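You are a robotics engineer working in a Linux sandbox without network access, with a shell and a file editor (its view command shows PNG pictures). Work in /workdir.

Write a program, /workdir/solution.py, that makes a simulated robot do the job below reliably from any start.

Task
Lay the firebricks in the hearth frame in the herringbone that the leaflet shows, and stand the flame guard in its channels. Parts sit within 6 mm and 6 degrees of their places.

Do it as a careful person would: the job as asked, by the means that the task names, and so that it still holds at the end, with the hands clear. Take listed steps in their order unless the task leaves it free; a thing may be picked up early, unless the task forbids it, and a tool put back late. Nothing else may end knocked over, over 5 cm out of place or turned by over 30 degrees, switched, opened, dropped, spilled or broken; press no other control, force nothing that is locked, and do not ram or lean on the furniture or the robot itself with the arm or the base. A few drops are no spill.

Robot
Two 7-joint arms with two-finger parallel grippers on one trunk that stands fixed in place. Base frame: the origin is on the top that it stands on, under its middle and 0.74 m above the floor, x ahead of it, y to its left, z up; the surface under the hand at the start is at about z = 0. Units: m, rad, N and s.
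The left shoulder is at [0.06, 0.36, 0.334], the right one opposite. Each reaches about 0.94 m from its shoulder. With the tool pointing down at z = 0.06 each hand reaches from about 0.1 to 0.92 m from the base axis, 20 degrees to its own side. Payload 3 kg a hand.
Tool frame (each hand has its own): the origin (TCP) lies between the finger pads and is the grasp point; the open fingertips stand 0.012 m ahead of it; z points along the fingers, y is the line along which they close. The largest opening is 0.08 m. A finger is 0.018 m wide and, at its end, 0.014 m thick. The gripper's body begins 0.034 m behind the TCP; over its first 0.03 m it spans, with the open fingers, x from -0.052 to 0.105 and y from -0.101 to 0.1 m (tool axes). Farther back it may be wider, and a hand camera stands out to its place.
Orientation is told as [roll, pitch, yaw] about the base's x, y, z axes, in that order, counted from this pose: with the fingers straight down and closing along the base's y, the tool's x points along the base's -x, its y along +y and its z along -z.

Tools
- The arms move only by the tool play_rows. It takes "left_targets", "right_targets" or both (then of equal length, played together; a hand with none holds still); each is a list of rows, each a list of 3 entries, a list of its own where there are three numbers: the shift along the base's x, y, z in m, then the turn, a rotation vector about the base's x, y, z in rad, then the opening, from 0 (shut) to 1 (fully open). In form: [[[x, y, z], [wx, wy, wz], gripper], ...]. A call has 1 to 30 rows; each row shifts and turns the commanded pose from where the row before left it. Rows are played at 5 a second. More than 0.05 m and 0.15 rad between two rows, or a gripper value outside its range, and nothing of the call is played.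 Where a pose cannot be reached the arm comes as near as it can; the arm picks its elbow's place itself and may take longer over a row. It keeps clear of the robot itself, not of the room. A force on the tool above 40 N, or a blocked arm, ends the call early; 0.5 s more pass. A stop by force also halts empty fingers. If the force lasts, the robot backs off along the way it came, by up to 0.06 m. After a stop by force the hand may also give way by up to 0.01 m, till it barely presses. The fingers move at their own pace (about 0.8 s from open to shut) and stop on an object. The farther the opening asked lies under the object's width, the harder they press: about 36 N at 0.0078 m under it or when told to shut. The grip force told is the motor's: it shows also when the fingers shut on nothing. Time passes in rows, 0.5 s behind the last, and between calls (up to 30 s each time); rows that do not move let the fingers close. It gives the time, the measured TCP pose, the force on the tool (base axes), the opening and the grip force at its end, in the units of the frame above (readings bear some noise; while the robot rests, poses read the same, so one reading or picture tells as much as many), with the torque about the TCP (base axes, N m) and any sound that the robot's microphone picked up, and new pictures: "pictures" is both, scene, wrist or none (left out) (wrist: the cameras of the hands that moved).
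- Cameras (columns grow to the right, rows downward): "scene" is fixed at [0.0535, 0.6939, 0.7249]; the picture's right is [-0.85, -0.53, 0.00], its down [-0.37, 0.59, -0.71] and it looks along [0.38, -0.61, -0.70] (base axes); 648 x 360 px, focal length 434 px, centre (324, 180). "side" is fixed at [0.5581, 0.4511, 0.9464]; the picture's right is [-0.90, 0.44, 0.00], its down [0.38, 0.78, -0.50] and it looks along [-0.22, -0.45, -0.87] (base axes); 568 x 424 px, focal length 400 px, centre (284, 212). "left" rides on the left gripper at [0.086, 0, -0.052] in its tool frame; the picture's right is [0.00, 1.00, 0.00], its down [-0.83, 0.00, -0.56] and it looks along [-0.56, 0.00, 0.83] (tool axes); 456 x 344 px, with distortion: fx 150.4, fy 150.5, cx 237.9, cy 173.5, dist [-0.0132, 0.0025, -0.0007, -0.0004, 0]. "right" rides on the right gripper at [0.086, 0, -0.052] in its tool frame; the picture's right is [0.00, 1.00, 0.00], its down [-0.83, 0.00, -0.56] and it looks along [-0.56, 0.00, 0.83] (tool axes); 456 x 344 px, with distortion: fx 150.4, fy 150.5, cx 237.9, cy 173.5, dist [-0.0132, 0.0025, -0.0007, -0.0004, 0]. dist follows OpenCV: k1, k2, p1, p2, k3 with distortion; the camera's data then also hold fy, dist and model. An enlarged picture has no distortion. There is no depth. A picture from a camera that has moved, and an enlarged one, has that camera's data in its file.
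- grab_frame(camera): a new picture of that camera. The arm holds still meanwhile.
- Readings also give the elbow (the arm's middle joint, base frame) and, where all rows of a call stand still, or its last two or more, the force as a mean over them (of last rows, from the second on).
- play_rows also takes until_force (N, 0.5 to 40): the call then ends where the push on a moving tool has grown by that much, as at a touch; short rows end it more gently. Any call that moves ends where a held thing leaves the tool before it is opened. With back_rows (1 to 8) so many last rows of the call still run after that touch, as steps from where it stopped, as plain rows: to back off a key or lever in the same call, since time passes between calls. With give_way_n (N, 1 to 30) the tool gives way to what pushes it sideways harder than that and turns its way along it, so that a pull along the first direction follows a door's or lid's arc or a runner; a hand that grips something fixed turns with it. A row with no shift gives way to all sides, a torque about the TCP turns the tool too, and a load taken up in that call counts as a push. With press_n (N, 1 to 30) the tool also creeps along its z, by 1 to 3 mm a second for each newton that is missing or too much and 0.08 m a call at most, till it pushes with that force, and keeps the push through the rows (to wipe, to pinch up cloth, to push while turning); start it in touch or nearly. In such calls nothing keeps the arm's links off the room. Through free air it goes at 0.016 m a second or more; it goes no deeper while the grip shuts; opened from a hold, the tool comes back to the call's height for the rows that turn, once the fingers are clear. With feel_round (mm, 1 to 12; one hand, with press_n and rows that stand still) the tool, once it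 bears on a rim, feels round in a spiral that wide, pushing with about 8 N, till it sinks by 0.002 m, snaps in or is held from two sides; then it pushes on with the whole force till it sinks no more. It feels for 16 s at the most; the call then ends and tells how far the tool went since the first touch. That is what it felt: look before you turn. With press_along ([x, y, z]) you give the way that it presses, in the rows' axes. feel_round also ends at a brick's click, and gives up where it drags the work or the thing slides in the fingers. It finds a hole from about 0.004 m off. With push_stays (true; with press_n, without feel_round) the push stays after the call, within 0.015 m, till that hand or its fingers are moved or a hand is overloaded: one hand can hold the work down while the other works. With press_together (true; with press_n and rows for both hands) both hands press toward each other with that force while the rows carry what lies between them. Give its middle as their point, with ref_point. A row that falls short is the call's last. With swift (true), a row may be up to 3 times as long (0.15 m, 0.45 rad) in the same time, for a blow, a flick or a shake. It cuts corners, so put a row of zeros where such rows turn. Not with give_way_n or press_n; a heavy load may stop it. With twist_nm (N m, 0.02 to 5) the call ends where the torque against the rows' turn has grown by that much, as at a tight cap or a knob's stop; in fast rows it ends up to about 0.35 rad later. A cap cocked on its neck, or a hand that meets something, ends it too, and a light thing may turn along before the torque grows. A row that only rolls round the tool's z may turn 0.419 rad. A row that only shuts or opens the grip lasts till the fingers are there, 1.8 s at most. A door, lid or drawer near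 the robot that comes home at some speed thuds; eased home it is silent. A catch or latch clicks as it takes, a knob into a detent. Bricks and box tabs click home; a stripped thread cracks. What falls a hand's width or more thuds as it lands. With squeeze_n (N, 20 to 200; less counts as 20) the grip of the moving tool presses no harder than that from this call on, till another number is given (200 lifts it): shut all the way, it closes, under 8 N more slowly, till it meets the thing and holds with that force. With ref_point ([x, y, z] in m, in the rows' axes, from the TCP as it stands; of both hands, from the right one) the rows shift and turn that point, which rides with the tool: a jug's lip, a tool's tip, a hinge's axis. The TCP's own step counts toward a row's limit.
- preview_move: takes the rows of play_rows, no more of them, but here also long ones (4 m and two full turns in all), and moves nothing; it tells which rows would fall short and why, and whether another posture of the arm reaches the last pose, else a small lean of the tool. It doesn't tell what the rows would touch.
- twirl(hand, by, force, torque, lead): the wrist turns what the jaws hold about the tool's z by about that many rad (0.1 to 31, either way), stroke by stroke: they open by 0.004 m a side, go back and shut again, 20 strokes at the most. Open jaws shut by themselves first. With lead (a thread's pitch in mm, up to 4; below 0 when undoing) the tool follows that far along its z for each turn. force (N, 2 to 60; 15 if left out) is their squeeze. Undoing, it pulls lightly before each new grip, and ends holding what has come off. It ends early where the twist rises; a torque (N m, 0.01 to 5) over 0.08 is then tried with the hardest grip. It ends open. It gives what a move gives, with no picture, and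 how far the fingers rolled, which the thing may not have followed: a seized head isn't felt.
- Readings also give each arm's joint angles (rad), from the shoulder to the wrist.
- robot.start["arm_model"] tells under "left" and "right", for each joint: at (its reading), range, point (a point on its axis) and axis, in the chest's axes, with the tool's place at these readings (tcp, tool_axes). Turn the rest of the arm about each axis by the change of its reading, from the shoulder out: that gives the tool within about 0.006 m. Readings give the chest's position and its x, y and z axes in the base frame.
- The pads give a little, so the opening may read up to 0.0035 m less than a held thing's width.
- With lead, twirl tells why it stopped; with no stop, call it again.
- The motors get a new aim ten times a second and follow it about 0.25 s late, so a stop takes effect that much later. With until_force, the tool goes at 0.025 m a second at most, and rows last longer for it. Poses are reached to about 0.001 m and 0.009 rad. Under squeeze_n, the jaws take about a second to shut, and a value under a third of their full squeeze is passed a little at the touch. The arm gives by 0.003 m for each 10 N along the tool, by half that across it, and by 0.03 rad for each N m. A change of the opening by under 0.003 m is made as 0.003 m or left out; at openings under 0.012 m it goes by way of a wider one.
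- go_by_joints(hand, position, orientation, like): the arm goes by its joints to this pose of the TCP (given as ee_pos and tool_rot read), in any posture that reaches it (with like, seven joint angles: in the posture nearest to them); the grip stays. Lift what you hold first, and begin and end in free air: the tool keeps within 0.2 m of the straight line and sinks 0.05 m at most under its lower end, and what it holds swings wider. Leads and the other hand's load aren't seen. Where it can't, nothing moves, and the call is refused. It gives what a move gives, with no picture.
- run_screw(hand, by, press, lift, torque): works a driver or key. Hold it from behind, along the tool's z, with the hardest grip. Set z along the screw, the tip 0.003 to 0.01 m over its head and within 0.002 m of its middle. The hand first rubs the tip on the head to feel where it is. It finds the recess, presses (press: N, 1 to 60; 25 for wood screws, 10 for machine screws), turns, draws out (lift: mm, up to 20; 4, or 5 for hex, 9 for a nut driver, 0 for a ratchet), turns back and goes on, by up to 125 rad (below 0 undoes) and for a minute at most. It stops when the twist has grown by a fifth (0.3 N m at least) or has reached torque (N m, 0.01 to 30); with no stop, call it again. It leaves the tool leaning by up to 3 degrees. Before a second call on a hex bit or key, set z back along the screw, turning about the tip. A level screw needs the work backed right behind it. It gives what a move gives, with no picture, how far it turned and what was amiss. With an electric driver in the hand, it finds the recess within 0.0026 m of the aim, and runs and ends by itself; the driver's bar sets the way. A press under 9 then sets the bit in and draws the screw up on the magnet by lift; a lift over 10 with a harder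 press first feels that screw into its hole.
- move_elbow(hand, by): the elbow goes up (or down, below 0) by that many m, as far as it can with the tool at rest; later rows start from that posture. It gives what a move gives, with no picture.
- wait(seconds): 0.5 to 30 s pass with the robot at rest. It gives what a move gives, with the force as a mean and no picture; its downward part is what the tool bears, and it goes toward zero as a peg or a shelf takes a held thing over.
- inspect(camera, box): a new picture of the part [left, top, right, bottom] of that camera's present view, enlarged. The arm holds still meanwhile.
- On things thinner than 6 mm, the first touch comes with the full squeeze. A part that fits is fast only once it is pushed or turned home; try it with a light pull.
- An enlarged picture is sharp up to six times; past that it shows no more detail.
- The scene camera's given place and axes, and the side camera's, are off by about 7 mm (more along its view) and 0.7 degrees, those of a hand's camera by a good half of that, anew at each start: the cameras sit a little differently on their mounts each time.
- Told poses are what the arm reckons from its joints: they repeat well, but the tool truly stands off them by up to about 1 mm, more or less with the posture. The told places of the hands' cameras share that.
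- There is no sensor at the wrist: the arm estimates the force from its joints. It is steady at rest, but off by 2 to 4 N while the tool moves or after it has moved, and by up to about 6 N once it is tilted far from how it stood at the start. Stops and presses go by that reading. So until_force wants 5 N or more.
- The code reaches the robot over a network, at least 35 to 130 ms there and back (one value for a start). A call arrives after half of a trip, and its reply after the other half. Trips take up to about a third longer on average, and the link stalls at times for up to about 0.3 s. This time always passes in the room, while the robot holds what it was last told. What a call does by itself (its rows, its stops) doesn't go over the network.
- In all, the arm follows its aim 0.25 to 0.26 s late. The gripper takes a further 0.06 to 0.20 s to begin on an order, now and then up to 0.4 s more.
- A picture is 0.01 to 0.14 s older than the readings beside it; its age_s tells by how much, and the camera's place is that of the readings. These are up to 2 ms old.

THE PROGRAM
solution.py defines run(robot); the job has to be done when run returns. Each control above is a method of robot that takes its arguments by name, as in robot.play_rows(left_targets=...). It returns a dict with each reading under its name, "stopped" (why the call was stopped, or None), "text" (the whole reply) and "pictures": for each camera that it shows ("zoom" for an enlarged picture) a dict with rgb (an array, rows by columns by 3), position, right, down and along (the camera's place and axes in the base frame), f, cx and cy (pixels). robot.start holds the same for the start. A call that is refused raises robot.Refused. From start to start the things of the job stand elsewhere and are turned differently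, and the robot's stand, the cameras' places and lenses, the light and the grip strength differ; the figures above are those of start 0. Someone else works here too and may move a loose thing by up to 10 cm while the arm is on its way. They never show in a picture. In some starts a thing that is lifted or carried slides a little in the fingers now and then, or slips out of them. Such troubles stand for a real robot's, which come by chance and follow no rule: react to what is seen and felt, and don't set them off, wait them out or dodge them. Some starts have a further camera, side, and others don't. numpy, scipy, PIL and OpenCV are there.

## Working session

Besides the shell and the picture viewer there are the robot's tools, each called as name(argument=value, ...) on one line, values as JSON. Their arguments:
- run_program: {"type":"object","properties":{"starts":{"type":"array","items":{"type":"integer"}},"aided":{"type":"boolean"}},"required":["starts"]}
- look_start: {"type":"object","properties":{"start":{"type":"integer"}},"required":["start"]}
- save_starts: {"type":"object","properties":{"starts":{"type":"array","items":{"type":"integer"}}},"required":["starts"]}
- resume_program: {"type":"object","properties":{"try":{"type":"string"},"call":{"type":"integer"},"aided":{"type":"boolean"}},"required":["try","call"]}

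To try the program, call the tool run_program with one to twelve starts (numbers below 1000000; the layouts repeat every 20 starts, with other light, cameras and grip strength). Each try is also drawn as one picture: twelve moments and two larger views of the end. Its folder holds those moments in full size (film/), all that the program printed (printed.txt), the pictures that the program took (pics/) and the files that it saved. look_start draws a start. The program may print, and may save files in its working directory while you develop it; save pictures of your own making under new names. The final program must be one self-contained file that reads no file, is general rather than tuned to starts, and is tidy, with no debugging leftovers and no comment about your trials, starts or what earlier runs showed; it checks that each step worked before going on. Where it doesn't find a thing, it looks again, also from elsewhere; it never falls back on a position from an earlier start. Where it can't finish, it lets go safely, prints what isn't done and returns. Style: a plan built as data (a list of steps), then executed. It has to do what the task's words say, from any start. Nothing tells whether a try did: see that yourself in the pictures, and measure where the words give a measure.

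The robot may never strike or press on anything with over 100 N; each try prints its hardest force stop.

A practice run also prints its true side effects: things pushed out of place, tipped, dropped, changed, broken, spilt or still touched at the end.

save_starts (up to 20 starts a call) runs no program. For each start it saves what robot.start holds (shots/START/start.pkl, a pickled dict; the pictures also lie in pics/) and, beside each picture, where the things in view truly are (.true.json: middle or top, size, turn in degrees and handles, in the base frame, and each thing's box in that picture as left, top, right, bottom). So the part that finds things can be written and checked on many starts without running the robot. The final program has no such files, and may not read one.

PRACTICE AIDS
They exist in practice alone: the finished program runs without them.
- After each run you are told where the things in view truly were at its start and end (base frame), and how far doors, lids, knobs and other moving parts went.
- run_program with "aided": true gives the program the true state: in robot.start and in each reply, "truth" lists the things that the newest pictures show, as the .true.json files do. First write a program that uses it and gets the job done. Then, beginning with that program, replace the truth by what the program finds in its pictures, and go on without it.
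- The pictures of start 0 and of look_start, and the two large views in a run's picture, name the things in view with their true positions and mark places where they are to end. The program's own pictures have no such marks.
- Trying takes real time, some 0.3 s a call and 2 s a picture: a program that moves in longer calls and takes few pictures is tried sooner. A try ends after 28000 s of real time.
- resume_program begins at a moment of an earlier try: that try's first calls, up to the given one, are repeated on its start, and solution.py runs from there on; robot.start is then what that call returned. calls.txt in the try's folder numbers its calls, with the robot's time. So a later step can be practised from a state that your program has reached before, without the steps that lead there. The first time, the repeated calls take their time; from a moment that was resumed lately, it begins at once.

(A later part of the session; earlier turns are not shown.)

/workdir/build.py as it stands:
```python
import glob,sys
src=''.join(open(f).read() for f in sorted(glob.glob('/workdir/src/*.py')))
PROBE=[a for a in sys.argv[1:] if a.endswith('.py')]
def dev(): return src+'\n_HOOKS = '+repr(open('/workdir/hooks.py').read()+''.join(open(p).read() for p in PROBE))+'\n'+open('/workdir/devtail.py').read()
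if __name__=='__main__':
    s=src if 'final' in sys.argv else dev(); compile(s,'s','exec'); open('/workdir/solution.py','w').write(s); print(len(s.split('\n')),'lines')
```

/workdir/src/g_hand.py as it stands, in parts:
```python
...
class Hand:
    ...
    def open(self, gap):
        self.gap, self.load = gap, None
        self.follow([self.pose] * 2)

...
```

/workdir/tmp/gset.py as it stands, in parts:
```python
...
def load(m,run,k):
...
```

```bash
cd /workdir && cat src/f_find.py
```

```text
# ---------------------------------------------------------------------------------- finding things

GRID = 0.002
WORKTOP = (0.10, 0.66, -0.70, 0.70)
LOOSE = spread(0.005, 0.006, 0.15, 0.08)
ON_TABLE = spread(0.004, 0.0003, 0.001, 0.02)
IN_PLACE = spread(0.0004, 0.0001, 0.001, 0.004)
FALLEN = np.array([0.008, 0.008, 0.008, 0.3, 0.1, 0.1])
PINCHED = np.array([0.003, 0.002, 0.0005, 0.01, 0.01, 0.1])
IN_POSTS = np.array([0.0007, 0.0003, 0.0002, 0.01, 0.001, 0.002])


class PlanView:
    """Pictures laid onto a level plane, on a grid whose rows go with x and whose columns go with y."""

    def __init__(self, views, z, hiders, area=WORKTOP):
        x, y = np.meshgrid(np.arange(area[0], area[1], GRID), np.arange(area[2], area[3], GRID), indexing="ij")
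        self.views, self.points = views, np.dstack([x, y, np.full(x.shape, z)])
        self.pixels = [view.project(self.points)[0] for view in views]
        self.shown = np.array([view.shows(self.points, hiders) for view in views])

    def layers(self, image_of):
        return np.array([read(image_of(view), pixels) for view, pixels in zip(self.views, self.pixels)])

    @staticmethod
    def agreed(layers, valid, otherwise=0.0):
        """The least value that any valid layer gives."""
        return np.where(valid.any(0), np.where(valid, layers, np.inf).min(0), otherwise).astype(np.float32)

    def mean(self, layers):
        return ((layers * self.shown).sum(0) / np.maximum(self.shown.sum(0), 1)).astype(np.float32)

    def peaks(self, terms, turns, count):
        """The best (score, pose) of a pattern. Each term is (image, weight, spans to cover, spans to leave out)."""
        size = int(np.hypot(*np.abs([span for term in terms for span in term[2]]).reshape(-1, 2, 2).max((0, 2))) / GRID) + 1
        u, v = np.mgrid[-size:size + 1, -size:size + 1] * GRID
        best, best_turn = np.full(self.points.shape[:2], -9.0), np.zeros(self.points.shape[:2])
        for turn in turns:
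            x, y = u * np.cos(turn) + v * np.sin(turn), v * np.cos(turn) - u * np.sin(turn)

            def within(spans):
                return sum((x >= x0) & (x <= x1) & (y >= y0) & (y <= y1) for x0, x1, y0, y1 in spans) > 0

            score = 0
            for image, weight, cover, leave in terms:
                mask = (within(cover) > within(leave)).astype(np.float32)
                score = score + cv2.filter2D(image, -1, weight * mask / mask.sum(), borderType=cv2.BORDER_CONSTANT)
            best_turn[score > best] = turn
            best = np.maximum(best, score)
        tops = np.argwhere(best >= cv2.dilate(best, np.ones((9, 9))))
        tops = tops[np.argsort(-best[tuple(tops.T)])[:count]]
        return [(best[i, j], flat_pose(*self.points[i, j], best_turn[i, j])) for i, j in tops]


def oblong(half_x, half_y, more=0.0):
    return [(-half_x - more, half_x + more, -half_y - more, half_y + more)]


def darkness(view):
    return np.clip((0.62 - view.grey / view.bright) / 0.3, 0, 1) * (view.redness < RED_LEVEL)


def clay(view):
    return np.clip((view.redness - RED_LEVEL) / 0.1 + 0.5, 0, 1)


def creases(view):
    log = np.log(view.grey + 15)
    return np.minimum(np.hypot(*np.gradient(log)) / 0.06, 1)


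def refit(views, body, other_poses, uncertainty, hiders, search):
    """Fits the body from where it is thought to be. Unless that is borne out well, it tries the other poses too and keeps the best fit."""
    fits = []
    for guess in (body.pose, *other_poses):
        fits.append(Body(body.shape, guess, body.finish))
        for reach in (search, search / 2):
            fit_edges(views, {fits[-1]: uncertainty}, hiders, reach)
        if fits[0].match > 0.95:
            break
    best = max(fits, key=lambda fit: agreement([fit]))
    vars(body).update(vars(best))


def frame_guesses(views, hiders):
    """Rough poses that the frame may have: an oblong of iron, or of iron and bricks, with its channels at either side."""
    plan = PlanView(views, 0.014, hiders)
    filled = plan.agreed(np.maximum(plan.layers(darkness), plan.layers(clay)), plan.shown)
    outline = oblong(0.130, 0.114)
    terms = [(filled, 1.0, outline, oblong(0.130, 0.114, -0.008)), (filled, -1.0, oblong(0.130, 0.114, 0.010), outline)]
    _, middle = plan.peaks(terms, np.arange(0, np.pi, 0.04), 1)[0]
    return [middle @ flat_pose(0, 0, -0.014, turn) @ pose((0, back, 0)) for turn in (0, np.pi) for back in (-0.002, -0.009, -0.016)]


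def standing_guesses(views, hiders, area, ground=BOARD_TOP, posts=False):
    """Where the guard may stand: a bright line, and if there are `posts`, a dark one under each end."""
    low, high = (PlanView(views, ground + z, hiders, area) for z in (POST_HEIGHT / 2, 2 * GUARD.halves[0, 2]))
    dark = cv2.morphologyEx(-low.mean(low.layers(lambda view: np.log(view.rgb[..., 0] + 15))), cv2.MORPH_TOPHAT, np.ones((15, 15)))
    dark = np.minimum(dark / 0.8, 1) * low.mean(1 - low.layers(clay))
    bright = high.mean([cv2.morphologyEx(layer, cv2.MORPH_TOPHAT, np.ones((5, 5)))
                        for layer in high.layers(lambda view: np.log(view.rgb[..., 2] + 15))])
    bright = np.minimum(bright / 0.2, 1)
    terms = [(bright, 1.0, oblong(0.11, 0.0015), []), (bright, -1.0, oblong(0.11, 0.01), oblong(0.11, 0.005))]
    if posts:
        ends = [(-0.114, -0.098, -0.005, 0.005), (0.098, 0.114, -0.005, 0.005)]
        red = high.agreed(high.layers(clay), high.shown)
        terms += [(dark, 1.0, ends, []), (dark, -1.0, oblong(0.08, 0.01), []), (red, -1.0, oblong(0.11, 0.003), [])]
    return [raised(top, -GUARD.halves[0, 2]) for _, top in high.peaks(terms, np.arange(0, np.pi, 0.015), 5 if posts else 16)]


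def lying_guesses(views, hiders, area, ground):
    """Where the guard may lie: a smooth oblong that is neither clay nor iron."""
    plan = PlanView(views, ground + 2 * GUARD.halves[0, 1], hiders, area)
    face = GUARD.halves[0, ::2]
    edges = plan.mean([cv2.dilate(layer, np.ones((3, 3))) for layer in plan.layers(creases)])
    other = plan.mean(np.maximum(plan.layers(clay), plan.layers(darkness)))
    terms = [(edges, 1.0, oblong(*face, 0.002), oblong(*face, -0.002)), (edges + other, -1.0, oblong(*face, -0.008), [])]
    return [at @ ON_SIDE for _, at in plan.peaks(terms, np.arange(0, np.pi, 0.025), 5)]


def fit_in_holders(views, guess, hiders):
    """The guard and its holders, fitted from a guess of the guard's pose."""
    guard, holders = Body(GUARD, guess, "mirror"), Body(POSTS, guess @ inverse(GUARD_IN_POSTS), "iron")
    for search in (0.008, 0.003):
        fit_edges(views, {holders: ON_TABLE, guard: IN_POSTS}, hiders, search, holders)
    return guard, holders


def find_waiting_guard(areas, hiders):
    """The guard and the holders in which it stands; None if there are none. Each area comes with its own views."""
    fits = [fit_in_holders(views, guess, hiders) for views, area in areas for guess in standing_guesses(views, hiders, area, posts=True)]
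    guard, holders = max(fits, key=lambda fit: agreement(fit, 60))
    return (guard, holders) if agreement([guard, holders], 60) > 0.6 and guard.match > 0.6 else None


def plainness(body):
    """How strongly the body's edges showed in its last fit, from 0 to 1."""
    return body.contrast * body.match * min(body.seen / 350, 1)


def find_fallen_guard(areas, hiders):
    """The likeliest guard that stands, leans or lies anywhere. Each area comes with its own views; all views judge a guess."""
    all_views, guards = [view for views, _ in areas for view in views], []
    grounds = 0.004, 0.016, FLOOR + 2 * HALF_HEIGHT
    for (views, area), ground, guesser in itertools.product(areas, grounds, (standing_guesses, lying_guesses)):
        for guess in guesser(views, hiders, area, ground):
            guards.append(Body(GUARD, guess, "mirror"))
            refit(views, guards[-1], [], FALLEN, hiders, 0.008)
    guards = [guard for guard in guards if plainness(guard) > 0.25]
    for guard in guards:
        fit_edges(all_views, {guard: FALLEN / 5}, hiders, 0.003)
    guards = sorted(guards, key=plainness)[-10:]
    for guard in guards:
        leaning = [guard.pose @ pose((0, 0, side * 0.03)) @ pose(turn=(roll, 0, 0)) @ pose((0, 0, -side * 0.03))
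                   for side in (-1, 1) for roll in (-0.8, -0.4, 0.4, 0.8)]
        refit(all_views, guard, leaning + lengthwise(guard), FALLEN, hiders, 0.008)
    return max((guard for guard in guards if plainness(guard) > 0.5), key=plainness, default=None)


def lengthwise(guard):
    return [guard.pose @ pose((along, 0, 0)) for along in (-0.03, -0.015, 0.015, 0.03)]


def find_side_wall(view):
    """The y at which the top meets the wall on the right, which shows as a dark line along its whole length; None if there is none."""
    plan = PlanView([view], 0.0, Boxes(), (0.14, 0.48, -0.80, -0.48))
    shade = cv2.blur(plan.layers(lambda view: np.log(view.grey + 15))[0], (1, 9))
    line = np.percentile(plan.shown[0] * cv2.morphologyEx(shade, cv2.MORPH_BLACKHAT, np.ones((1, 11))), 25, axis=0)
    return plan.points[0, line.argmax(), 1] if line.max() > 0.08 else None


def find_bricks(views, wanted, known, hiders, lie, top, area):
    """Bricks other than the known ones that lie flat or on a side, with their tops near this height.

    `wanted` says how many of each length are missing.
    """
    guesses, found, behind = [], [], boxes_of(known)
    plan = PlanView(views, top, hiders + behind, area)
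    telling = plan.shown.copy()
    for view, layer in zip(views, telling):
        layer[layer] = ~behind.hide(view.at_height(view.project(plan.points[layer])[0], 0.0), view.eye)
    red = plan.layers(clay)
    red = np.where(telling.any(0), plan.agreed(red, telling), 0.6 * plan.agreed(red, plan.shown))
    edges = plan.mean([cv2.dilate(layer, np.ones((2, 2))) for layer in plan.layers(creases)])
    for cells in (c for c in wanted if wanted[c] > 0):
        *face, half_height = new_brick(cells, lie).boxes.corners().max(0)
        terms = [(red, 1.0, oblong(*face, -0.001), []), (red, -0.45, oblong(*face, 0.006), oblong(*face, 0.001)),
                 (edges, 0.4, oblong(*face, 0.0015), oblong(*face, -0.0015)), (edges, -0.4, oblong(*face, -0.005), [])]
        turns = np.arange(0, np.pi / 2 if np.isclose(*face) else np.pi, np.pi / 40)
        guesses += [(score + 0.1 * cells, new_brick(cells, raised(at, -half_height) @ lie))
                    for score, at in plan.peaks(terms, turns, 8 + 3 * wanted[cells]) if score > 0.4]
    for _, brick in sorted(guesses, key=lambda guess: -guess[0]):
        if sum(b.cells == brick.cells for b in found) >= wanted[brick.cells] or brick.boxes.gap_to(boxes_of(found)) < -0.008:
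            continue
        others = boxes_of(found) + behind
        fit_edges(views, {brick: LOOSE}, hiders + others, 0.007)
        if is_brick(views, brick, hiders + others) and brick.boxes.gap_to(others) > -0.005:
            found.append(brick)
    for brick in found:
        try_rolling(views, brick, hiders + behind + boxes_of(other for other in found if other is not brick))
    return [brick for brick in found if brick.boxes.gap_to(behind) > -0.005]


def try_rolling(views, brick, hiders):
    """Where a brick's fit leaves a doubt, tries how it fits leaning or on a side, and keeps that if it is clearly better."""
    if brick.match < 0.95:
        level, other = levelled(brick.pose), replace(brick)
        rolled = [level @ turn @ pose(turn=(roll, 0, 0)) for turn in half_turns(brick) for roll in (0.5, 1.0, 1.5)]
        refit(views, other, [resting(brick, at, 0.004) for at in (level, *rolled)], LOOSE, hiders, 0.01)
        if agreement([other]) > agreement([brick]) + 0.04:
            vars(brick).update(vars(other))


def is_brick(views, brick, hiders):
    """Whether the views bear out a fitted brick: its edges are there, and its top is red all over."""
    top = apply(brick.pose, FILLING[FILLING[:, 2] > 0] * (brick.half - (0.005, 0.005, -0.0003)))
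    shown = np.array([view.shows(top, hiders) for view in views])
    red = shown & (np.array([read(view.redness, view.project(top)[0]) for view in views]) > 0.7 * RED_LEVEL)
    return brick.match > 0.6 and brick.seen > 20 and shown.sum() > 30 and red.any(0).sum() > 0.93 * shown.any(0).sum()


def red_patches(view):
    """The corners of the red patches that might be the leaflet's plan of the hearth, the squarest first."""
    mask = cv2.morphologyEx((view.redness > RED_LEVEL).astype(np.uint8), cv2.MORPH_CLOSE, np.ones((int(view.focal / 100) + 2,) * 2))
    patches = []
    for contour in cv2.findContours(mask, cv2.RETR_EXTERNAL, cv2.CHAIN_APPROX_NONE)[0]:
        pixels = contour[:, 0].astype(float)
        rays = view.rays(pixels)
        right, up = -rays[:, 1] / rays[:, 0], rays[:, 2] / rays[:, 0]
        corners = pixels[[(s * right + t * up).argmax() for t in (-1, 1) for s in (-1, 1)]]
        corners += 0.5 * np.sign(corners - corners.mean(0))
        points = view.at_height(corners, PANEL[:, 2])
        misfit = np.abs((points - points.mean(0)) - (PANEL - PANEL.mean(0))).max()
        if misfit < 0.02:
            patches.append((misfit, corners))
    return [corners for _, corners in sorted(patches, key=lambda patch: patch[0])]


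def leaflet_pose(view, corners):
    points = view.at_height(corners, PANEL[:, 2])
    x, y, _ = points[0] + points[2] - points[1] - points[3]
    turn = flat_pose(0, 0, 0, np.arctan2(-x, y))
    return shifted(turn, points.mean(0) - apply(turn, PANEL.mean(0)))


def read_pattern(view, corners):
    """The places of the bricks, from the light joints in the leaflet's plan; None where they cannot be made out."""
    size = 40
    to_plan = cv2.getPerspectiveTransform(corners.astype(np.float32), np.float32([(0, 0), (COLUMNS, 0), (0, ROWS), (COLUMNS, ROWS)]) * size)
    plan = cv2.warpPerspective(view.rgb[..., 1], to_plan, (COLUMNS * size, ROWS * size))
    borders = []
    for row, column, (columns, rows) in itertools.product(range(ROWS), range(COLUMNS), ((2, 1), (1, 2))):
        if column + columns <= COLUMNS and row + rows <= ROWS:
            pair = plan[row * size:(row + rows) * size, column * size:(column + columns) * size]
            profile = (pair if columns == 2 else pair.T)[8:-8, size - 12:size + 12].mean(0)
            borders.append((profile[6:-6].max() - np.median(profile), Place(column, row, columns, rows)))
    borders.sort(key=lambda border: border[0])
    places = [place for _, place in borders[:BRICKS[2]]]
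    covered = {(p.column + i, p.row + j) for p in places for i in range(p.columns) for j in range(p.rows)}
    if len(covered) < 2 * BRICKS[2] or borders[BRICKS[2]][0] < 1.5 * borders[BRICKS[2] - 1][0]:
        return None
    return places + [Place(i, j, 1, 1) for i in range(COLUMNS) for j in range(ROWS) if (i, j) not in covered]
```

```bash
cd /workdir && cat rp.py tmp/off.py dv.py devtail.py; sed -n 1,200p hooks.py; grep -l "find_bricks\|find_parts" tmp/*.py | tail; du -sh runs; df -h . | tail -1
```

```text
"""Offline replay: replay(run, upto, cap) runs the dev build on the logged replies."""
import pickle,glob,cv2,numpy as np,sys,os,io,types
sys.path.insert(0,'/workdir')
import build,dv
from dv import mont,draw
class Stop(BaseException): pass
class Replay:
    replay=True
    class Refused(Exception): pass
    def __init__(s,run,upto=10**9):
        s.start,s.log=pickle.load(open(f'{run}/log.pkl','rb')); s.k=0; s.upto=upto; s.first=s.start if 'arm_model' in s.start and 'left' in s.start['pictures'] else pickle.load(open(sorted(glob.glob('runs/*_start'+run.split('start')[1]+'/log.pkl'))[0],'rb'))[0]
        z=sorted(glob.glob(f'{run}/pics/*_zoom.png'),key=lambda f:int(os.path.basename(f).split('_')[0]))
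        ks=[k for k,c in enumerate(s.log) if c[0]=='inspect']; s.png=dict(zip(ks,z[len(z)-len(ks):]))
    def reply(s,k):
        r=dict(s.log[k][2])
        if k in s.png: r['pictures']={'zoom':dict(r['pictures']['zoom'],rgb=cv2.imread(s.png[k])[...,::-1].copy())}
        return r
    def __getattr__(s,name):
        def call(**kw):
            if s.k>=min(s.upto,len(s.log)): raise Stop()
            n,a,r=s.log[s.k]
            if n!=name: print('DIVERGED at',s.k,n,name); raise Stop()
            s.k+=1
            if isinstance(r,str): raise s.Refused(r)
            return s.reply(s.k-1)
        return call
def module(out=None,code=None):
    m=types.ModuleType('sol'); sys.modules['sol']=m; exec(compile(open(code).read() if code else build.dev(),'solution.py','exec'),m.__dict__); m._D['out']=out or io.StringIO(); m._D['replay']=True; dv.G=m.__dict__; return m
def replay(run,upto=10**9,out=None,setup=None,own=True):
    m=module(out,own and f'{run}/solution.py'); J=m.Job; box={}
    class Job(J):
        def __init__(s,r): J.__init__(s,r); box['job']=s
    m.Job=Job
    if setup: setup(m)
    try: m.run(Replay(run,upto))
    except Stop: pass
    return m,box['job']
def view_at(m,R,k,mount,cast=None):
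    """The view of log entry k (an inspect call)."""
    r=R.reply(k); side=R.log[k][1]['camera']; p=r['pictures']['zoom']
    if cast is None: cast=float(np.median(m.redness_of(R.first['pictures'][side]['rgb'])))
    v=m.View(p,cast,mount,m.Correction(),m.Boxes())
    v.hand=(m.finger_boxes(next(c[2][side+'_opening'] for c in R.log[k::-1] if side+'_opening' in c[2] and not isinstance(c[2],str))).grown(0.0015)+m.PALM).at(v.told@m.inverse(m.CAMERA)); v.reply=r; v.side=side; return v
"""offline job from a saved state"""
import sys,io,pickle,numpy as np
sys.path.insert(0,'/workdir')
import rp,mkres
def job(run,call):
    S=mkres.state(run,call); m=rp.module(sys.stdout)
    st,log=pickle.load(open(f'runs/{run}/log.pkl','rb'))
    last=next(c[2] for c in log[call-1::-1] if not isinstance(c[2],str) and 'left_ee_pos' in c[2])
    exec(mkres.RESTORE,m.__dict__); m._restore(S)
    class R:
        class Refused(Exception): pass
        def wait(s,**k): return dict(last)
    return m,m.Job(R())
import pickle,glob,cv2,numpy as np,time,sys
np.set_printoptions(precision=2,suppress=True,linewidth=200)
def load(run): return pickle.load(open(f'{run}/log.pkl','rb'))
def pics(log,tag): return [p for t,r in log if t==tag for p in r.get('pictures',{}).values()]
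def source(g,upto='z'):
    for f in sorted(glob.glob('src/*.py')):
        if f[4]<=upto: exec(compile(open(f).read(),f,'exec'),g)
    globals()['G']=g
def mont(ims,cols,sc=1.0,out='tmp/m.png',rot=False,labels=None):
    o=[]
    for k,i in enumerate(ims):
        if i.ndim==2: i=np.dstack([i]*3)
        i=np.clip(i,0,255).astype(np.uint8)[...,::-1]
        if rot: i=i[::-1,::-1]
        i=cv2.resize(np.ascontiguousarray(i),None,fx=sc,fy=sc,interpolation=cv2.INTER_CUBIC if sc>1 else cv2.INTER_AREA)
        if labels: cv2.putText(i,str(labels[k]),(3,12),0,0.45,(0,255,255),1)
        o.append(i)
    H=max(i.shape[0] for i in o);W=max(i.shape[1] for i in o)
    M=np.zeros(((len(o)+cols-1)//cols*H,cols*W,3),np.uint8)
    for k,i in enumerate(o): M[k//cols*H:k//cols*H+i.shape[0],k%cols*W:k%cols*W+i.shape[1]]=i
    cv2.imwrite(out,M)
def draw(view,bodies,others=None,sc=1.5,gamma=0.7):
    im=cv2.resize((255*(view.rgb/255)**gamma).astype(np.uint8),None,fx=sc,fy=sc,interpolation=cv2.INTER_CUBIC)
    for b in bodies:
        oth=G['boxes_of'](o for o in bodies if o is not b)+(others if others is not None else G['Boxes']())
        P,n,*o=G['edge_samples'](view,b,oth)
        if not len(P): continue
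        U=view.project(P)[0]; m,s=G['find_edges'](view,U,n,*o,b.finish,2.5)
        for u,ok in zip(U,(np.abs(m)<1.8)&(s>0.15)):
            cv2.circle(im,tuple(np.round(((u+0.5)*sc-0.5)*8).astype(int).tolist()),7,(0,255,0) if ok else (0,80,255),-1,cv2.LINE_AA,3)
    return im
def undist(p):
    if 'dist' not in p: return p
    K=np.array([[p['f'],0,p['cx']-.5],[0,p['fy'],p['cy']-.5],[0,0,1]]); K2=K.copy(); K2[1,1]=p['f']
    return dict(p,rgb=cv2.undistort(p['rgb'],K,p['dist'],None,K2))
def mkview(p,mount,opening=0.08):
    v=G['View'](undist(p),mount,G['Correction'](),G['Boxes']())
    v.hand=(G['finger_boxes'](opening).grown(0.0015)+G['PALM']).at(v.told@G['inverse'](G['CAMERA'])); return v
TRUTH=pickle.load(open('/workdir/truth20.pkl','rb'))
def true_frame(t): return G['flat_pose'](t['centre'][0],t['centre'][1],0,np.radians(t['yaw']))@G['pose']((0,-0.009,0))

import os
if os.path.exists('/workdir/tmp/m.png'): os.remove('/workdir/tmp/m.png')


# ==== development wrapper (not part of the final program)
import pickle as _pk, time as _tm, traceback as _tb, functools as _ft
np.set_printoptions(precision=1, suppress=True, linewidth=200)
_D = dict(seen={}, log=[], truth={}, out=None, job=None, depth=0)
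def P(*a):
    print(f"[{len(_D['log'])}]", *a, file=_D['out'], flush=True)
def _slim(r):
    r = dict(r)
    r['pictures'] = {k: {a: b for a, b in p.items() if a != 'rgb'} for k, p in r.get('pictures', {}).items()}
    return r
class _Rec:
    def __init__(s, robot):
        s.r, s.Refused, s.start = robot, robot.Refused, robot.start
    def __getattr__(s, name):
        def call(**k):
            try: r = getattr(s.r, name)(**k)
            except s.Refused as e:
                _D['log'].append((name, k, str(e))); P('REFUSED', name, e); raise
            _D['log'].append((name, k, _slim(r)))
            if r.get('truth'): _D['truth'] = r['truth']; _D['seen'].update({t['name']: t for t in r['truth']})
            if r.get('stopped'): P('STOP', name, r['stopped'])
            t = [l for l in r['text'].split('\n') if l.strip() and not l.startswith(('left_', 'right_', 'clock', 'chest'))]
            if name in ('play_rows', 'go_by_joints') and any(w in r['text'] for w in ('short', 'sound', 'thud', 'click')): P('TEXT', ' '.join(t)[:300])
            return r
        return call
def _fmt(a):
    return f"({a[0,3]*1000:.1f},{a[1,3]*1000:.1f},{a[2,3]*1000:.1f} y{np.degrees(yaw_of(a)):.1f} t{np.degrees(tilt_of(a)):.1f})"
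def _err(b):
    T = [t for t in _D['truth'] or [] if 'firebrick' in t['name'] and 'leaflet' not in t['name']] if b.finish == 'clay' else [t for t in _D['truth'] or [] if t['name'] == ('flame guard' if b.shape is GUARD else 'hearth frame')]
    if not T: return ''
    p = apply(b.pose, (0, 0.009, 0.015)) if b.shape is FRAME else b.position
    t = min(T, key=lambda t: np.linalg.norm(p - t['centre']))
    return f"err{(p - t['centre'])*1000} {wrap(np.degrees(yaw_of(b.pose)) - t['yaw'], 90):.1f}/{np.degrees(tilt_of(b.pose)) - t['tilt']:.1f}"
def _hook(cls, name, after=None, before=None):
    f = getattr(cls, name)
    @_ft.wraps(f)
    def g(*a, **k):
        t = _tm.time()
        if before: P(name, before(*a, **k))
        try: r = f(*a, **k)
        except Trouble as e:
            P(name, 'TROUBLE', e); raise
        if after: P(name, after(r, *a, **k), f"{_tm.time()-t:.0f}s")
        return r
    setattr(cls, name, staticmethod(g) if isinstance(cls.__dict__[name], staticmethod) else g)
def _b(b): return f"{b.cells if b.finish=='clay' else ''}{_fmt(b.pose)} m{b.match:.2f}/{b.seen} {_err(b)}"
exec(_HOOKS)
_run = run
def run(robot):
    _D['out'] = _D['out'] or open('out.txt', 'w'); _D['truth'] = robot.start.get('truth')
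    try: _run(_Rec(robot))
    except Exception:
        P(_tb.format_exc()); print('CRASH', _tb.format_exc()[-300:])
    finally:
        if not _D.get('replay'): _pk.dump((robot.start, _D['log']), open('log.pkl', 'wb'))
_hook(Survey, 'read_leaflet', lambda r, s: _b(s.scene.leaflet))
_hook(Survey, 'find_frame', lambda r, s: _b(s.scene.frame))
_hook(Survey, 'calibrate', lambda r, s, h: f"{h.side} {h.mount.pose[:3,3]*1000} {turn_between(np.eye(4),h.mount.pose)*1000} {_b(s.scene.frame)} leaflet {_fmt(s.scene.leaflet.pose)} {s.scene.leaflet.match:.2f}")
_hook(Survey, 'find_parts', lambda r, s: f"laid {len(s.scene.laid)} loose {len(s.scene.loose)} wall {s.scene.wall:.3f} guard {s.scene.guard and _b(s.scene.guard)}\n" + '\n'.join('      ' + _fmt(b.pose) + f" {b.cells} m{b.match:.2f}" for b in s.scene.loose))
_hook(Survey, 'follow_hearth', lambda r, s, v: _b(s.scene.frame))
_hook(Survey, 'is_seated', lambda r, s, v, p, b: f"{r} off{_fmt(inverse(s.scene.frame.pose @ p.pose) @ b.pose)} {_b(b)}")
_hook(Layer, 'bring')
_hook(Layer, 'lay', before=lambda s, p: f"==== {p}")
_hook(Layer, 'choose', lambda r, s, *a, **k: r and f"{'ROUGH ' if not a[1] else ''}{'HARD ' if a[2]>9 else ''}{r[0].side} cost {r[1].cost:.2f} room {s.room_for(r[1])*1000:.1f} brick {_fmt(r[1].brick.pose @ r[1].turn)} tool {_fmt(r[1].tool)} aside {r[1].aside}")
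_hook(Layer, 'take', lambda r, s, h, g: f"{r} opening {h.opening} q{h.joints}")
_hook(Layer, 'check_hold', lambda r, s, h, v: f"tool-in-brick {_fmt(inverse(h.held))} {_b(h.load)}")
_hook(Layer, 'aim', lambda r, s, p, j: f"{(inverse(s.scene.frame.pose) @ r[0])[:2,3]*1000 - p.centre*1000} free {r[1]}")
_hook(Layer, 'let_in', lambda r, h, a, se, d: f"drop {d*1000:.1f} miss {(h.pose[:3,3]-raised(se,d)[:3,3])*1000} {turn_between(se,h.pose)*1000} F{h.readings[h.side+'_wrist_force']}")
_hook(Worker, 'put_aside', lambda r, s, h: _fmt(h.pose))
_hook(Hand, 'swing', lambda r, h, q: f"{r} {h.side} -> {q} off {np.abs(h.joints-q).max():.3f}")
_hook(Survey, 'measure_guard', lambda r, s, v: f"{_b(s.scene.guard)} waits {s.scene.guard_waits}")
_hook(Survey, 'find_guard', lambda r, s, a: f"{s.scene.guard and _b(s.scene.guard)} waits {s.scene.guard_waits} truth {[(t['centre'],t['yaw'],t['tilt'],t['foot_top_z']) for t in _D['seen'].values() if t['name']=='flame guard']}")
_hook(Fitter, 'pick_up', lambda r, s, h, *a: f"{h.side} {h.opening} {_fmt(inverse(h.held))}")
_hook(Fitter, 'hand_over', lambda r, s, g, t: f"{t.side} {_fmt(t.pose)} {_b(s.scene.guard)}")
_hook(Fitter, 'regrip', lambda r, s, h: f"{_b(s.scene.guard)}")
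_hook(Fitter, 'grasp', lambda r, s, h, g, w: f"{h.side} {h.opening} {_fmt(h.pose)} F{h.readings[h.side+'_wrist_force']}")
_hook(Survey, 'guard_stands', lambda r, s, h: f"{r} off {_fmt(inverse(s.scene.frame.pose @ GUARD_IN_FRAME) @ s.scene.guard.pose)} {_b(s.scene.guard)}")
_hook(Fitter, 'take', lambda r, s, h: f"{h.side} {h.opening} {_b(s.scene.guard)} q{h.joints}")
_hook(Fitter, 'square', lambda r, h, rest: f"{_fmt(inverse(h.held))} {_b(h.load)}")
_hook(Fitter, 'let_in', lambda r, h, seat, end: f"{_fmt(inverse(seat) @ h.load.pose)} {_b(h.load)}")
_hook(Hand, 'touch', lambda r, h, *a: f"{r} short {(h.pose[:3,3]-a[0][:3,3])*1000} F{h.readings[h.side+'_wrist_force']} {h.load and _b(h.load)}")
_hook(Layer, 'pull_frame', lambda r, s: _b(s.scene.frame), before=lambda s: s.lack_of_room())
_hook(Worker, 'drag', lambda r, s, b: f"{s.drags[-1]*1000} {len(b)} choices")
tmp/final_v1.py
tmp/final_v2.py
tmp/t18.py
tmp/t46.py
tmp/t76.py
tmp/var.py
tmp/var0.0.py
tmp/var0.0005.py
tmp/var0.001.py
tmp/var0.0015.py
6.4G	runs
/dev/vda        252G  7.9G   74G  10% /
```

```bash
cd /workdir && cat src/e_view.py
```

```text
# ---------------------------------------------------------------------------------- pictures and edge fits

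RED_LEVEL = 0.14
CAMERA = pose((0.086, 0, -0.052)) @ pose(turn=(0, -0.597, 0)) @ pose(turn=(0, 0, np.pi / 2))    # in the tool frame
PALM = Boxes.spanning((-0.028, 0.028, -0.11, 0.11, -0.12, -0.032))
ROUNDING = {"clay": 0.0015, "iron": 0.0, "mirror": 0.0005}      # radius of the edges
SHADOW = 0.001                                                  # by which its shadow widens the iron's foot
EDGES = [(k, (k + 1) % 3, (k + 2) % 3, s, t) for k in range(3) for s in (-1, 1) for t in (-1, 1)]


@dataclass(eq=False)
class Correction:
    """What a camera's told pose is off by: for all its pictures (its mount), or for those from one pose (its stance)."""
    pose: np.ndarray = field(default_factory=lambda: np.eye(4))


def redness_of(rgb, cast=0.0):
    """About 0.28 higher on the bricks than on wood, iron and stone: in shade, and in light so bright that it bleaches them."""
    red, green, blue = cv2.split(cv2.GaussianBlur(np.asarray(rgb, np.float32), (0, 0), 1.0) + 12)
    bleached = np.clip((green - 117) / 80, 0, 1.4) * np.clip(4 - 5 * blue / red, 0, 1)
    return (np.log(red) - 1.55 * np.log(green) + 0.55 * np.log(blue) - cast) * (1 + bleached)


def aimed_at(point, yaw, pitch, reach):
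    """The tool pose from which the hand camera has the point in the middle of its picture, `reach` away."""
    tool = tool_pose(0, 0, 0, yaw, pitch)
    return shifted(tool, point - apply(tool @ CAMERA, (0, 0, reach)))


class View:
    """An undistorted picture of a hand camera with its colour cast; `hand` are the parts of the hand that stand in its way."""

    def __init__(self, picture, cast, mount, stance, hand):
        self.told = pose(picture["position"])
        self.told[:3, :3] = Rotation.from_matrix(np.array([picture["right"], picture["down"], picture["along"]]).T).as_matrix()
        self.mount, self.stance, self.hand = mount, stance, hand
        self.focal, self.centre = picture["f"], np.array([picture["cx"], picture["cy"]]) - 0.5
        self.rgb = cv2.GaussianBlur(np.asarray(picture["rgb"], np.float32), (0, 0), 0.7)
        self.redness = redness_of(picture["rgb"], cast)
        self.grey = self.rgb.mean(2)
        self.bright = np.percentile(self.grey, 80)
        self.size = np.array(self.grey.shape[::-1])

    @property
    def camera(self):
        return self.told @ self.stance.pose @ self.mount.pose

    @property
    def eye(self):
        return self.camera[:3, 3]

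    def project(self, points):
        """Pixels of points, and their depths."""
        local = apply(inverse(self.camera), points)
        return self.focal * local[..., :2] / np.maximum(local[..., 2:], 1e-3) + self.centre, local[..., 2]

    def rays(self, pixels):
        pixels = np.asarray(pixels, float)
        return np.concatenate([(pixels - self.centre) / self.focal, np.ones_like(pixels[..., :1])], -1) @ self.camera[:3, :3].T

    def at_height(self, pixels, z):
        """The points at height z that the pixels show."""
        rays = self.rays(pixels)
        return self.eye + rays * ((z - self.eye[2]) / np.minimum(rays[..., 2], -1e-3))[..., None]

    def shows(self, points, hiders, border=2.0):
        """Which points lie in the picture and are not behind the hand or the hiders."""
        pixels, depth = self.project(points)
        inside = (depth > 0.02) & ((pixels >= border) & (pixels <= self.size - 1 - border)).all(-1)
        inside[inside] = ~(self.hand + hiders).hide(points[inside], self.eye)
        return inside


def read(image, pixels):
    """The image's values at pixels (..., 2)."""
    flat = np.asarray(pixels, np.float32).reshape(-1, 2)
    padded = np.resize(flat, (len(flat) // 1000 + 1, 1000, 2))
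    values = cv2.remap(image, padded, None, cv2.INTER_LINEAR, borderMode=cv2.BORDER_REPLICATE)
    return values.reshape(-1, *image.shape[2:])[:len(flat)].reshape(pixels.shape[:-1] + image.shape[2:])


def edge_samples(view, body, others):
    """Points on the body's edges that the view shows: points, normals in the picture, which are outline and which border its top."""
    eye, samples, boxes = view.eye, [], body.boxes
    for a, half in zip(boxes.poses, boxes.halves):
        for k, i, j, s, t in EDGES:
            middle = a[:3, 3] + s * half[i] * a[:3, i] + t * half[j] * a[:3, j]
            front, back = sorted((s * a[:3, i], t * a[:3, j]), key=lambda normal: (normal @ (eye - middle) <= 0, -normal[2]))
            sight, scale = unit(eye - middle), view.focal / np.linalg.norm(eye - middle)
            outline = back @ sight <= 0
            narrowest = 2 * scale * min(s * a[:3, i] @ sight * half[j], t * a[:3, j] @ sight * half[i])
            count = int(min(40 + 200 * half[k], (half[k] - 0.001) * scale / 2))
            if front @ sight <= 0 or count < 2 or (not outline and (body.finish == "iron" or narrowest < 4)):
                continue
            across = np.cross(a[:3, k], sight)
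            bulge = unit(across * np.sign(across @ (front + back)) if outline else front + back)
            line = middle + np.linspace(-1, 1, count + 2)[1:-1, None] * (half[k] - 0.001) * a[:3, k]
            inset = ROUNDING[body.finish] * (bulge - front - back) + SHADOW * (body.finish == "iron" and middle[2] < 0.002) * front
            traits = np.r_[inset, a[:3, k], back, outline, front[2] > 0.7]
            samples.append(np.c_[line, np.tile(traits, (count, 1))])
    sharp, inset, along, outward, flags = np.split(np.concatenate(samples or [np.zeros((0, 14))]), [3, 6, 9, 12], axis=1)
    pixels, depth = view.project(sharp)
    normals = unit(view.project(sharp + 1e-4 * along)[0] - pixels + 1e-12)[:, ::-1] * (1, -1)
    normals *= np.sign(((view.project(sharp + 1e-4 * outward)[0] - pixels) * normals).sum(1))[:, None]
    keep = view.shows(sharp + 0.0003 * unit(eye - sharp), others + boxes.grown(-0.0002), 4)
    tests = [(view.hand, 2.5, 1.0)]
    if body.finish == "iron":
        tests += [(boxes, 0.2, 1.6), (boxes + others, 2.5, 1.6), (others, -3.0, 1.6)]
    for things, aside, beyond in tests:
        keep[keep] = ~things.hide(eye + view.rays((pixels + aside * normals)[keep]) * beyond * depth[keep, None], eye)
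    return (sharp + inset)[keep], normals[keep], *(flags[keep].T > 0)


def find_edges(view, pixels, normals, outline, top, finish, reach):
    """For each pixel, the offset along its normal of the most fitting edge, and that edge's strength (0 to 1)."""
    step, flank = 0.5, 6
    offsets = np.arange(-np.ceil(reach) - 3.5, np.ceil(reach) + 3.51, step)
    lines = pixels[:, None] + offsets[:, None] * normals[:, None]
    strips = lines + np.array([-1.5, 0, 1.5])[:, None, None, None] * (normals[:, ::-1] * (1, -1))[:, None]
    rgb, redness = read(view.rgb, strips).mean(0), read(view.redness, strips).mean(0)
    slope = np.gradient(rgb, step, axis=1)
    steep = np.linalg.norm(slope, axis=2)
    inner, outer = (np.clip((np.roll(redness, n, 1) - RED_LEVEL) / 0.12 + 0.5, 0, 1) for n in (flank, -flank))
    contrast = steep / (np.maximum(np.roll(rgb, flank, 1), np.roll(rgb, -flank, 1)).mean(2) + 20)
    darker = slope.sum(2) < 0
    if finish == "clay":
        against_other = inner * (1 - outer) * np.minimum(contrast / 0.04, 1) * (0.8 + np.minimum(contrast, 0.4) / 2)
        against_red = inner * np.minimum(contrast / 0.15, 1) * np.where(darker, 1.0, 0.7)
        score = np.where(outline[:, None], np.maximum(against_other, 0.55 * against_red), 0.8 * against_red * outer)
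        unshaded = np.roll(rgb[..., 0] / np.maximum.accumulate(rgb[..., 0] + 1, 1), flank, 1)
        score *= np.where(top[:, None], np.clip((unshaded - 0.5) / 0.3, 0.05, 1), 1)
    elif finish == "iron":
        bright_beyond = np.minimum(np.roll(rgb, -flank, 1).mean(2) / (0.55 * view.bright), 1)
        score = ~darker * (1 - inner) * np.minimum(contrast / 0.3, 1) * bright_beyond ** 2
    else:
        score = np.minimum(contrast / 0.12, 1)
    peak = (steep >= np.roll(steep, 1, 1)) & (steep > np.roll(steep, -1, 1)) & (np.abs(offsets) <= reach)
    best = (peak * score * np.exp(-0.7 * (offsets / reach) ** 2)).argmax(1).clip(1, len(offsets) - 2)
    rows = np.arange(len(pixels))
    before, at, after = (steep[rows, best + n] for n in (-1, 0, 1))
    fine = 0.5 * (before - after) / np.minimum(before - 2 * at + after, -1e-6)
    return offsets[best] + step * fine.clip(-1, 1), (peak * score)[rows, best]


def spread(across, height, lean, yaw):
    """Standard deviations of a pose, in its own axes: shifts along x, y, z and turns about them."""
    return np.array([across, across, height, lean, lean, yaw])


STANCE_ERROR = spread(0.0005, 0.0005, 0.0015, 0.0015)
MOUNT_ERROR = spread(0.004, 0.005, 0.01, 0.01)
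BLEED = 0.3             # pixels by which a bright ground eats into an outline


def agreement(bodies, few=10):
    """The share of the bodies' edge points that their last fit found, less a little where there were few."""
    return sum(body.match * body.seen for body in bodies) / (sum(body.seen for body in bodies) + few)


def fit_edges(views, spreads, hiders, search, carrier=None):
    """Moves bodies so that their edges lie on those in the views, looking `search` metres to either side.

    `spreads` gives the uncertainty of each body, and of each camera correction that is to be fitted along.
    A `carrier` is one of the bodies on which all the others ride.
    Sets each body's `seen`, the number of edge points in view, `match`, the share of them that were found, and their mean `contrast`.
    """
    parts = list(spreads)
    bodies = [part for part in parts if isinstance(part, Body)]
    prior = 1 / np.concatenate(list(spreads.values())) ** 2
    moved = np.zeros(len(prior))
    for body in bodies:
        body.match, body.seen = 0.0, 0
    for share in (1.0, 0.7, 0.45, 0.25, 0.12, 0.0):
        found = []
        for body in bodies:
            others = boxes_of(b for b in bodies if b is not body) + hiders
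            for view in views:
                if not view.shows(apply(body.pose, FILLING * np.abs(body.shape.corners()).max(0)), Boxes(), -20).any():
                    continue
                points, normals, outline, top = edge_samples(view, body, others)
                if not len(points):
                    continue
                pixels, depth = view.project(points)
                reach = float(np.clip(share * search * view.focal / np.median(depth), 2.5, 40))
                miss, strength = find_edges(view, pixels, normals, outline, top, body.finish, reach)
                miss += outline * BLEED * (body.finish != "mirror")
                pull = np.c_[normals * view.focal, -((pixels - view.centre) * normals).sum(1)] / depth[:, None]
                pull = pull @ view.camera[:3, :3].T
                row = np.zeros((len(points), len(parts), 6))
                for part in (body, carrier, view.stance, view.mount):
                    if part in spreads:
                        axes, sign = (part.pose, 1) if part in bodies else (view.camera, -1)
                        local = sign * pull @ axes[:3, :3]
                        row[:, parts.index(part)] = np.c_[local, np.cross(apply(inverse(axes), points), local)]
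                found.append((row.reshape(len(points), -1), miss, strength, outline, np.full(len(points), parts.index(body)),
                              np.full(len(points), 0.3 * reach)))
        if not found:
            return
        rows, misses, strengths, outlines, owners, scales = map(np.concatenate, zip(*found))
        change = np.zeros(len(prior))
        for loosen in (3.0, 2.0, 1.4, 1.0, 1.0):
            trust = strengths / (1 + ((misses - rows @ change) / (loosen * scales)) ** 2) ** 1.5 / 1.5 ** 2
            change = np.linalg.solve(rows.T @ (trust[:, None] * rows) + np.diag(prior), rows.T @ (trust * misses) - prior * moved)
        moved += change
        for part, (shift, turn) in zip(parts, change.reshape(-1, 2, 3)):
            step = part.pose @ pose(shift, turn) @ inverse(part.pose)
            for rider in bodies if part is carrier else [part]:
                rider.pose = tidy(step @ rider.pose)
    hits = (np.abs(misses - rows @ change) < 1.8) & (strengths > 0.15)
    for body in bodies:
        own = (owners == parts.index(body)) & (outlines | hits)
        body.seen = int(own.sum())
        body.match, body.contrast = (float(values[own].sum() / max(body.seen, 1)) for values in (hits, hits * strengths))
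```

```bash
cd /workdir && cat tmp/t76.py; echo ------; cat tmp/t46.py | head -40; grep -h -m2 "calibrate" runs/052_start114/out.txt; python - <<'E'
import pickle
st,log=pickle.load(open('runs/052_start114/log.pkl','rb'))
for k in range(368,398):
    n,a,r=log[k]
    print(k,n,a.get('camera'), len(r.get('truth') or []) if not isinstance(r,str) else r)
t=log[396][2]['truth']; print(t[:3])
E
ls runs | wc -l; ls runs/*/log.pkl | wc -l; for d in runs/0[345]*; do echo -n "$(basename $d):$(grep -c find_parts $d/out.txt 2>/dev/null) "; done
```

```text
import sys; sys.path.insert(0,'/workdir'); sys.path.insert(0,'/workdir/tmp')
import numpy as np, rp, gset, mkres, time, re
from multiprocessing import Pool
def job(c):
    run,k=c; m=rp.module(); sc,areas=gset.load(m,run,k); S=mkres.state(run,66); R=rp.Replay('runs/'+run)
    T={}
    for i in [i for i in range(k) if R.log[i][0]=='inspect'][-12:]:
        for t in R.log[i][2]['truth']:
            if 'firebrick' in t['name'] and 'leaf' not in t['name']: T[tuple(t['centre'])]=t
    sc.laid={p:b for p,b in sc.laid.items() if any(np.linalg.norm(b.position-c)<0.004 and (t['name'][0]=='l')==(b.cells==2) for c,t in T.items())}
    sc.guard=m.Body(m.GUARD,np.array(S['bodies']['guard']),'mirror'); t0=time.process_time()
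    for (lie,top),(views,area) in m.itertools.product(((m.FLAT,0.028),(m.FLAT,0.048),(m.ON_SIDE,0.053)),areas):
        known=sc.loose+list(sc.laid.values()); wanted={c:n-sum(b.cells==c for b in known) for c,n in m.BRICKS.items()}
        if any(wanted.values()): sc.loose+=m.find_bricks(views,wanted,known,sc.hiders(*known),lie,top,area)
    out=[f'{run} {k} laid {len(sc.laid)} loose {len(sc.loose)} {time.process_time()-t0:.0f}s']
    for b in sc.loose:
        c,t=min(T.items(),key=lambda ct:np.linalg.norm(b.position-ct[0])); d=np.linalg.norm(b.position-c)*1000; e=np.degrees(m.tilt_of(b.pose))
        if d>3.5 or t['tilt']>10 or abs(e-t['tilt'])>6: out.append(f"     {m._fmt(b.pose)} m{b.match:.2f} d{d:.1f} true tilt {t['tilt']}")
    return '\n'.join(out)
if __name__=='__main__':
    C=[('031_start51',280)]+[('032_start57',k) for k in (229,284,370,436,471,516)]+[(r,int(re.search(r'\[(\d+)\] find_parts',open(f'runs/{r}/out.txt').read())[1])) for r in ('028_start42','028_start46','028_start47','028_start48')]
    for r in ('031_start51','032_start57'): mkres.state(r,66)
    with Pool(2) as p:
        for r in p.imap(job,C): print(r,flush=True)
------
"""Collect guard-search view sets from logs -> tmp/gv.pkl"""
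import sys; sys.path.insert(0,'.')
from rp import *
import re
from dv import true_frame
m=module(); globals().update({k:v for k,v in m.__dict__.items() if not k.startswith('_')})
def sets(run):
    R=Replay(run); txt=open(run+'/out.txt').read()
    mo={}
    for s,a,b in re.findall(r'calibrate (\w+) \[([^\]]*)\] \[([^\]]*)\]',txt): mo[s]=Correction(pose(np.array(a.split(),float)/1000,np.array(b.split(),float)/1000))
    lf=re.findall(r'calibrate right.*leaflet \(([-\d.]+),([-\d.]+)',txt)[0]; leaf=Body(SHEET,flat_pose(float(lf[0])/1000,float(lf[1])/1000,0),'mirror')
    for k in map(int,re.findall(r'\[(\d+)\] find_parts laid',txt)):
        ks=[j for j in range(k) if R.log[j][0]=='inspect'][-12:]
        V=[view_at(m,R,j,mo[R.log[j][1]['camera']]) for j in ks]
        T={t['name']:t for j in range(k) if not isinstance(R.log[j][2],str) for t in R.log[j][2].get('truth') or []}
        yield k,V[:4],V[8:],leaf,Body(FRAME,true_frame(T['hearth frame']),'iron'),T['flame guard']
if __name__=='__main__':
  for run in sys.argv[1:]:
    for k,right,left,leaf,frame,t in itertools.islice(sets(run),2):
        y=frame.position[1]; out=[]
        for views,area in ((right,(0.10,0.66,-0.72,y-0.1)),(left,(0.10,0.66,y+0.1,0.72))):
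            hid=leaf.boxes+frame.boxes.grown(0.01)
            for g in guard_guesses(views,hid,area):
                s=g.match; h=Body(POSTS,g.pose@inverse(GUARD_IN_POSTS),'iron')
                for search in (0.008,0.003): fit_edges(views,{h:spread(0.004,0.0003,0.001,0.02),g:IN_POSTS},hid,search,h)
                e=np.linalg.norm(g.position-t['centre'])*1000
                out.append(f"{'*' if e<15 else ' '}e{e:.0f} s{s:.2f} g{g.match:.2f}/{g.seen} h{h.match:.2f}/{h.seen}")
        print(run[5:],k,' |'.join(out))
[22] calibrate left [-0.7 -0.6  3.1] [ -1.7   5.2 -12.6] (396.4,-37.7,-0.1 y178.9 t0.0) m1.00/915 err[ 0.2  0.3 -0.1] 0.9/0.0 leaflet (541.6,-43.8,0.0 y0.2 t0.0) 0.00 18s
[36] calibrate right [-6.4  4.  -2.5] [-1.9  0.2 10.4] (397.4,-38.7,-0.3 y177.8 t0.1) m1.00/882 err[ 1.  -0.6 -0.3] -0.2/0.1 leaflet (547.3,-43.2,-0.0 y-0.7 t0.0) 0.88 18s
368 play_rows None 16
369 go_by_joints None 16
370 go_by_joints None 16
371 go_by_joints None 15
372 preview_move None 15
373 play_rows None 16
374 inspect right 16
375 inspect right 16
376 preview_move None 16
377 play_rows None 15
378 inspect right 15
379 inspect right 15
380 preview_move None 15
381 play_rows None 16
382 inspect right 16
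383 inspect right 16
384 preview_move None 16
385 play_rows None 16
386 inspect right 16
387 inspect right 16
388 go_by_joints None 15
389 preview_move None 15
390 play_rows None 16
391 inspect left 16
392 inspect left 16
393 preview_move None 16
394 play_rows None 16
395 inspect left 16
396 inspect left 16
397 go_by_joints None 15
[{'name': 'hearth frame', 'centre': [0.372, -0.048, 0.015], 'size': [0.259, 0.227, 0.03], 'yaw': 178.0, 'tilt': 0, 'foot_top_z': [0.0, 0.03]}, {'name': 'long firebrick', 'centre': [0.398, -0.014, 0.015], 'size': [0.099, 0.049, 0.022], 'yaw': -2.0, 'tilt': 0, 'foot_top_z': [0.004, 0.026]}, {'name': 'square firebrick', 'centre': [0.436, -0.362, 0.019], 'size': [0.049, 0.049, 0.022], 'yaw': 105.0, 'tilt': 0, 'foot_top_z': [0.008, 0.03]}]
161
134
030_start47:1 031_start49:0 031_start50:5 031_start51:7 031_start52:5 031_start53:5 031_start54:5 032_start49:8 032_start55:7 032_start56:6 032_start57:25 032_start58:7 032_start59:5 032_start60:11 032_start61:7 033_start57:4 034_start57:6 035_start51:1 036_start60:7 037_start60:0 038_start60:1 039_start62:0 039_start63:0 039_start64:0 039_start65:0 039_start66:0 039_start67:0 040_start62:27 040_start63:4 040_start64:8 040_start65:12 040_start66:10 040_start67:9 041_start65:2 042_start62:1 043_start68:12 043_start69:14 043_start70:9 043_start71:9 043_start72:9 043_start73:3 044_start69:7 045_start69:2 046_start74: 046_start75: 046_start76: 046_start77: 046_start78: 046_start79: 046_start80: 046_start81: 046_start82: 046_start83: 047_start84: 047_start85: 047_start86: 047_start87: 047_start88: 047_start89: 047_start90: 047_start91: 047_start92: 047_start93: 048_start88:3 049_start102:7 049_start106:2 049_start108:4 049_start94:4 049_start95:1 049_start96:4 049_start97:3 049_start99:1 050_start102:3 051_start95:2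 052_start109:7 052_start110:7 052_start111:12 052_start112:8 052_start113:10 052_start114:13 
```

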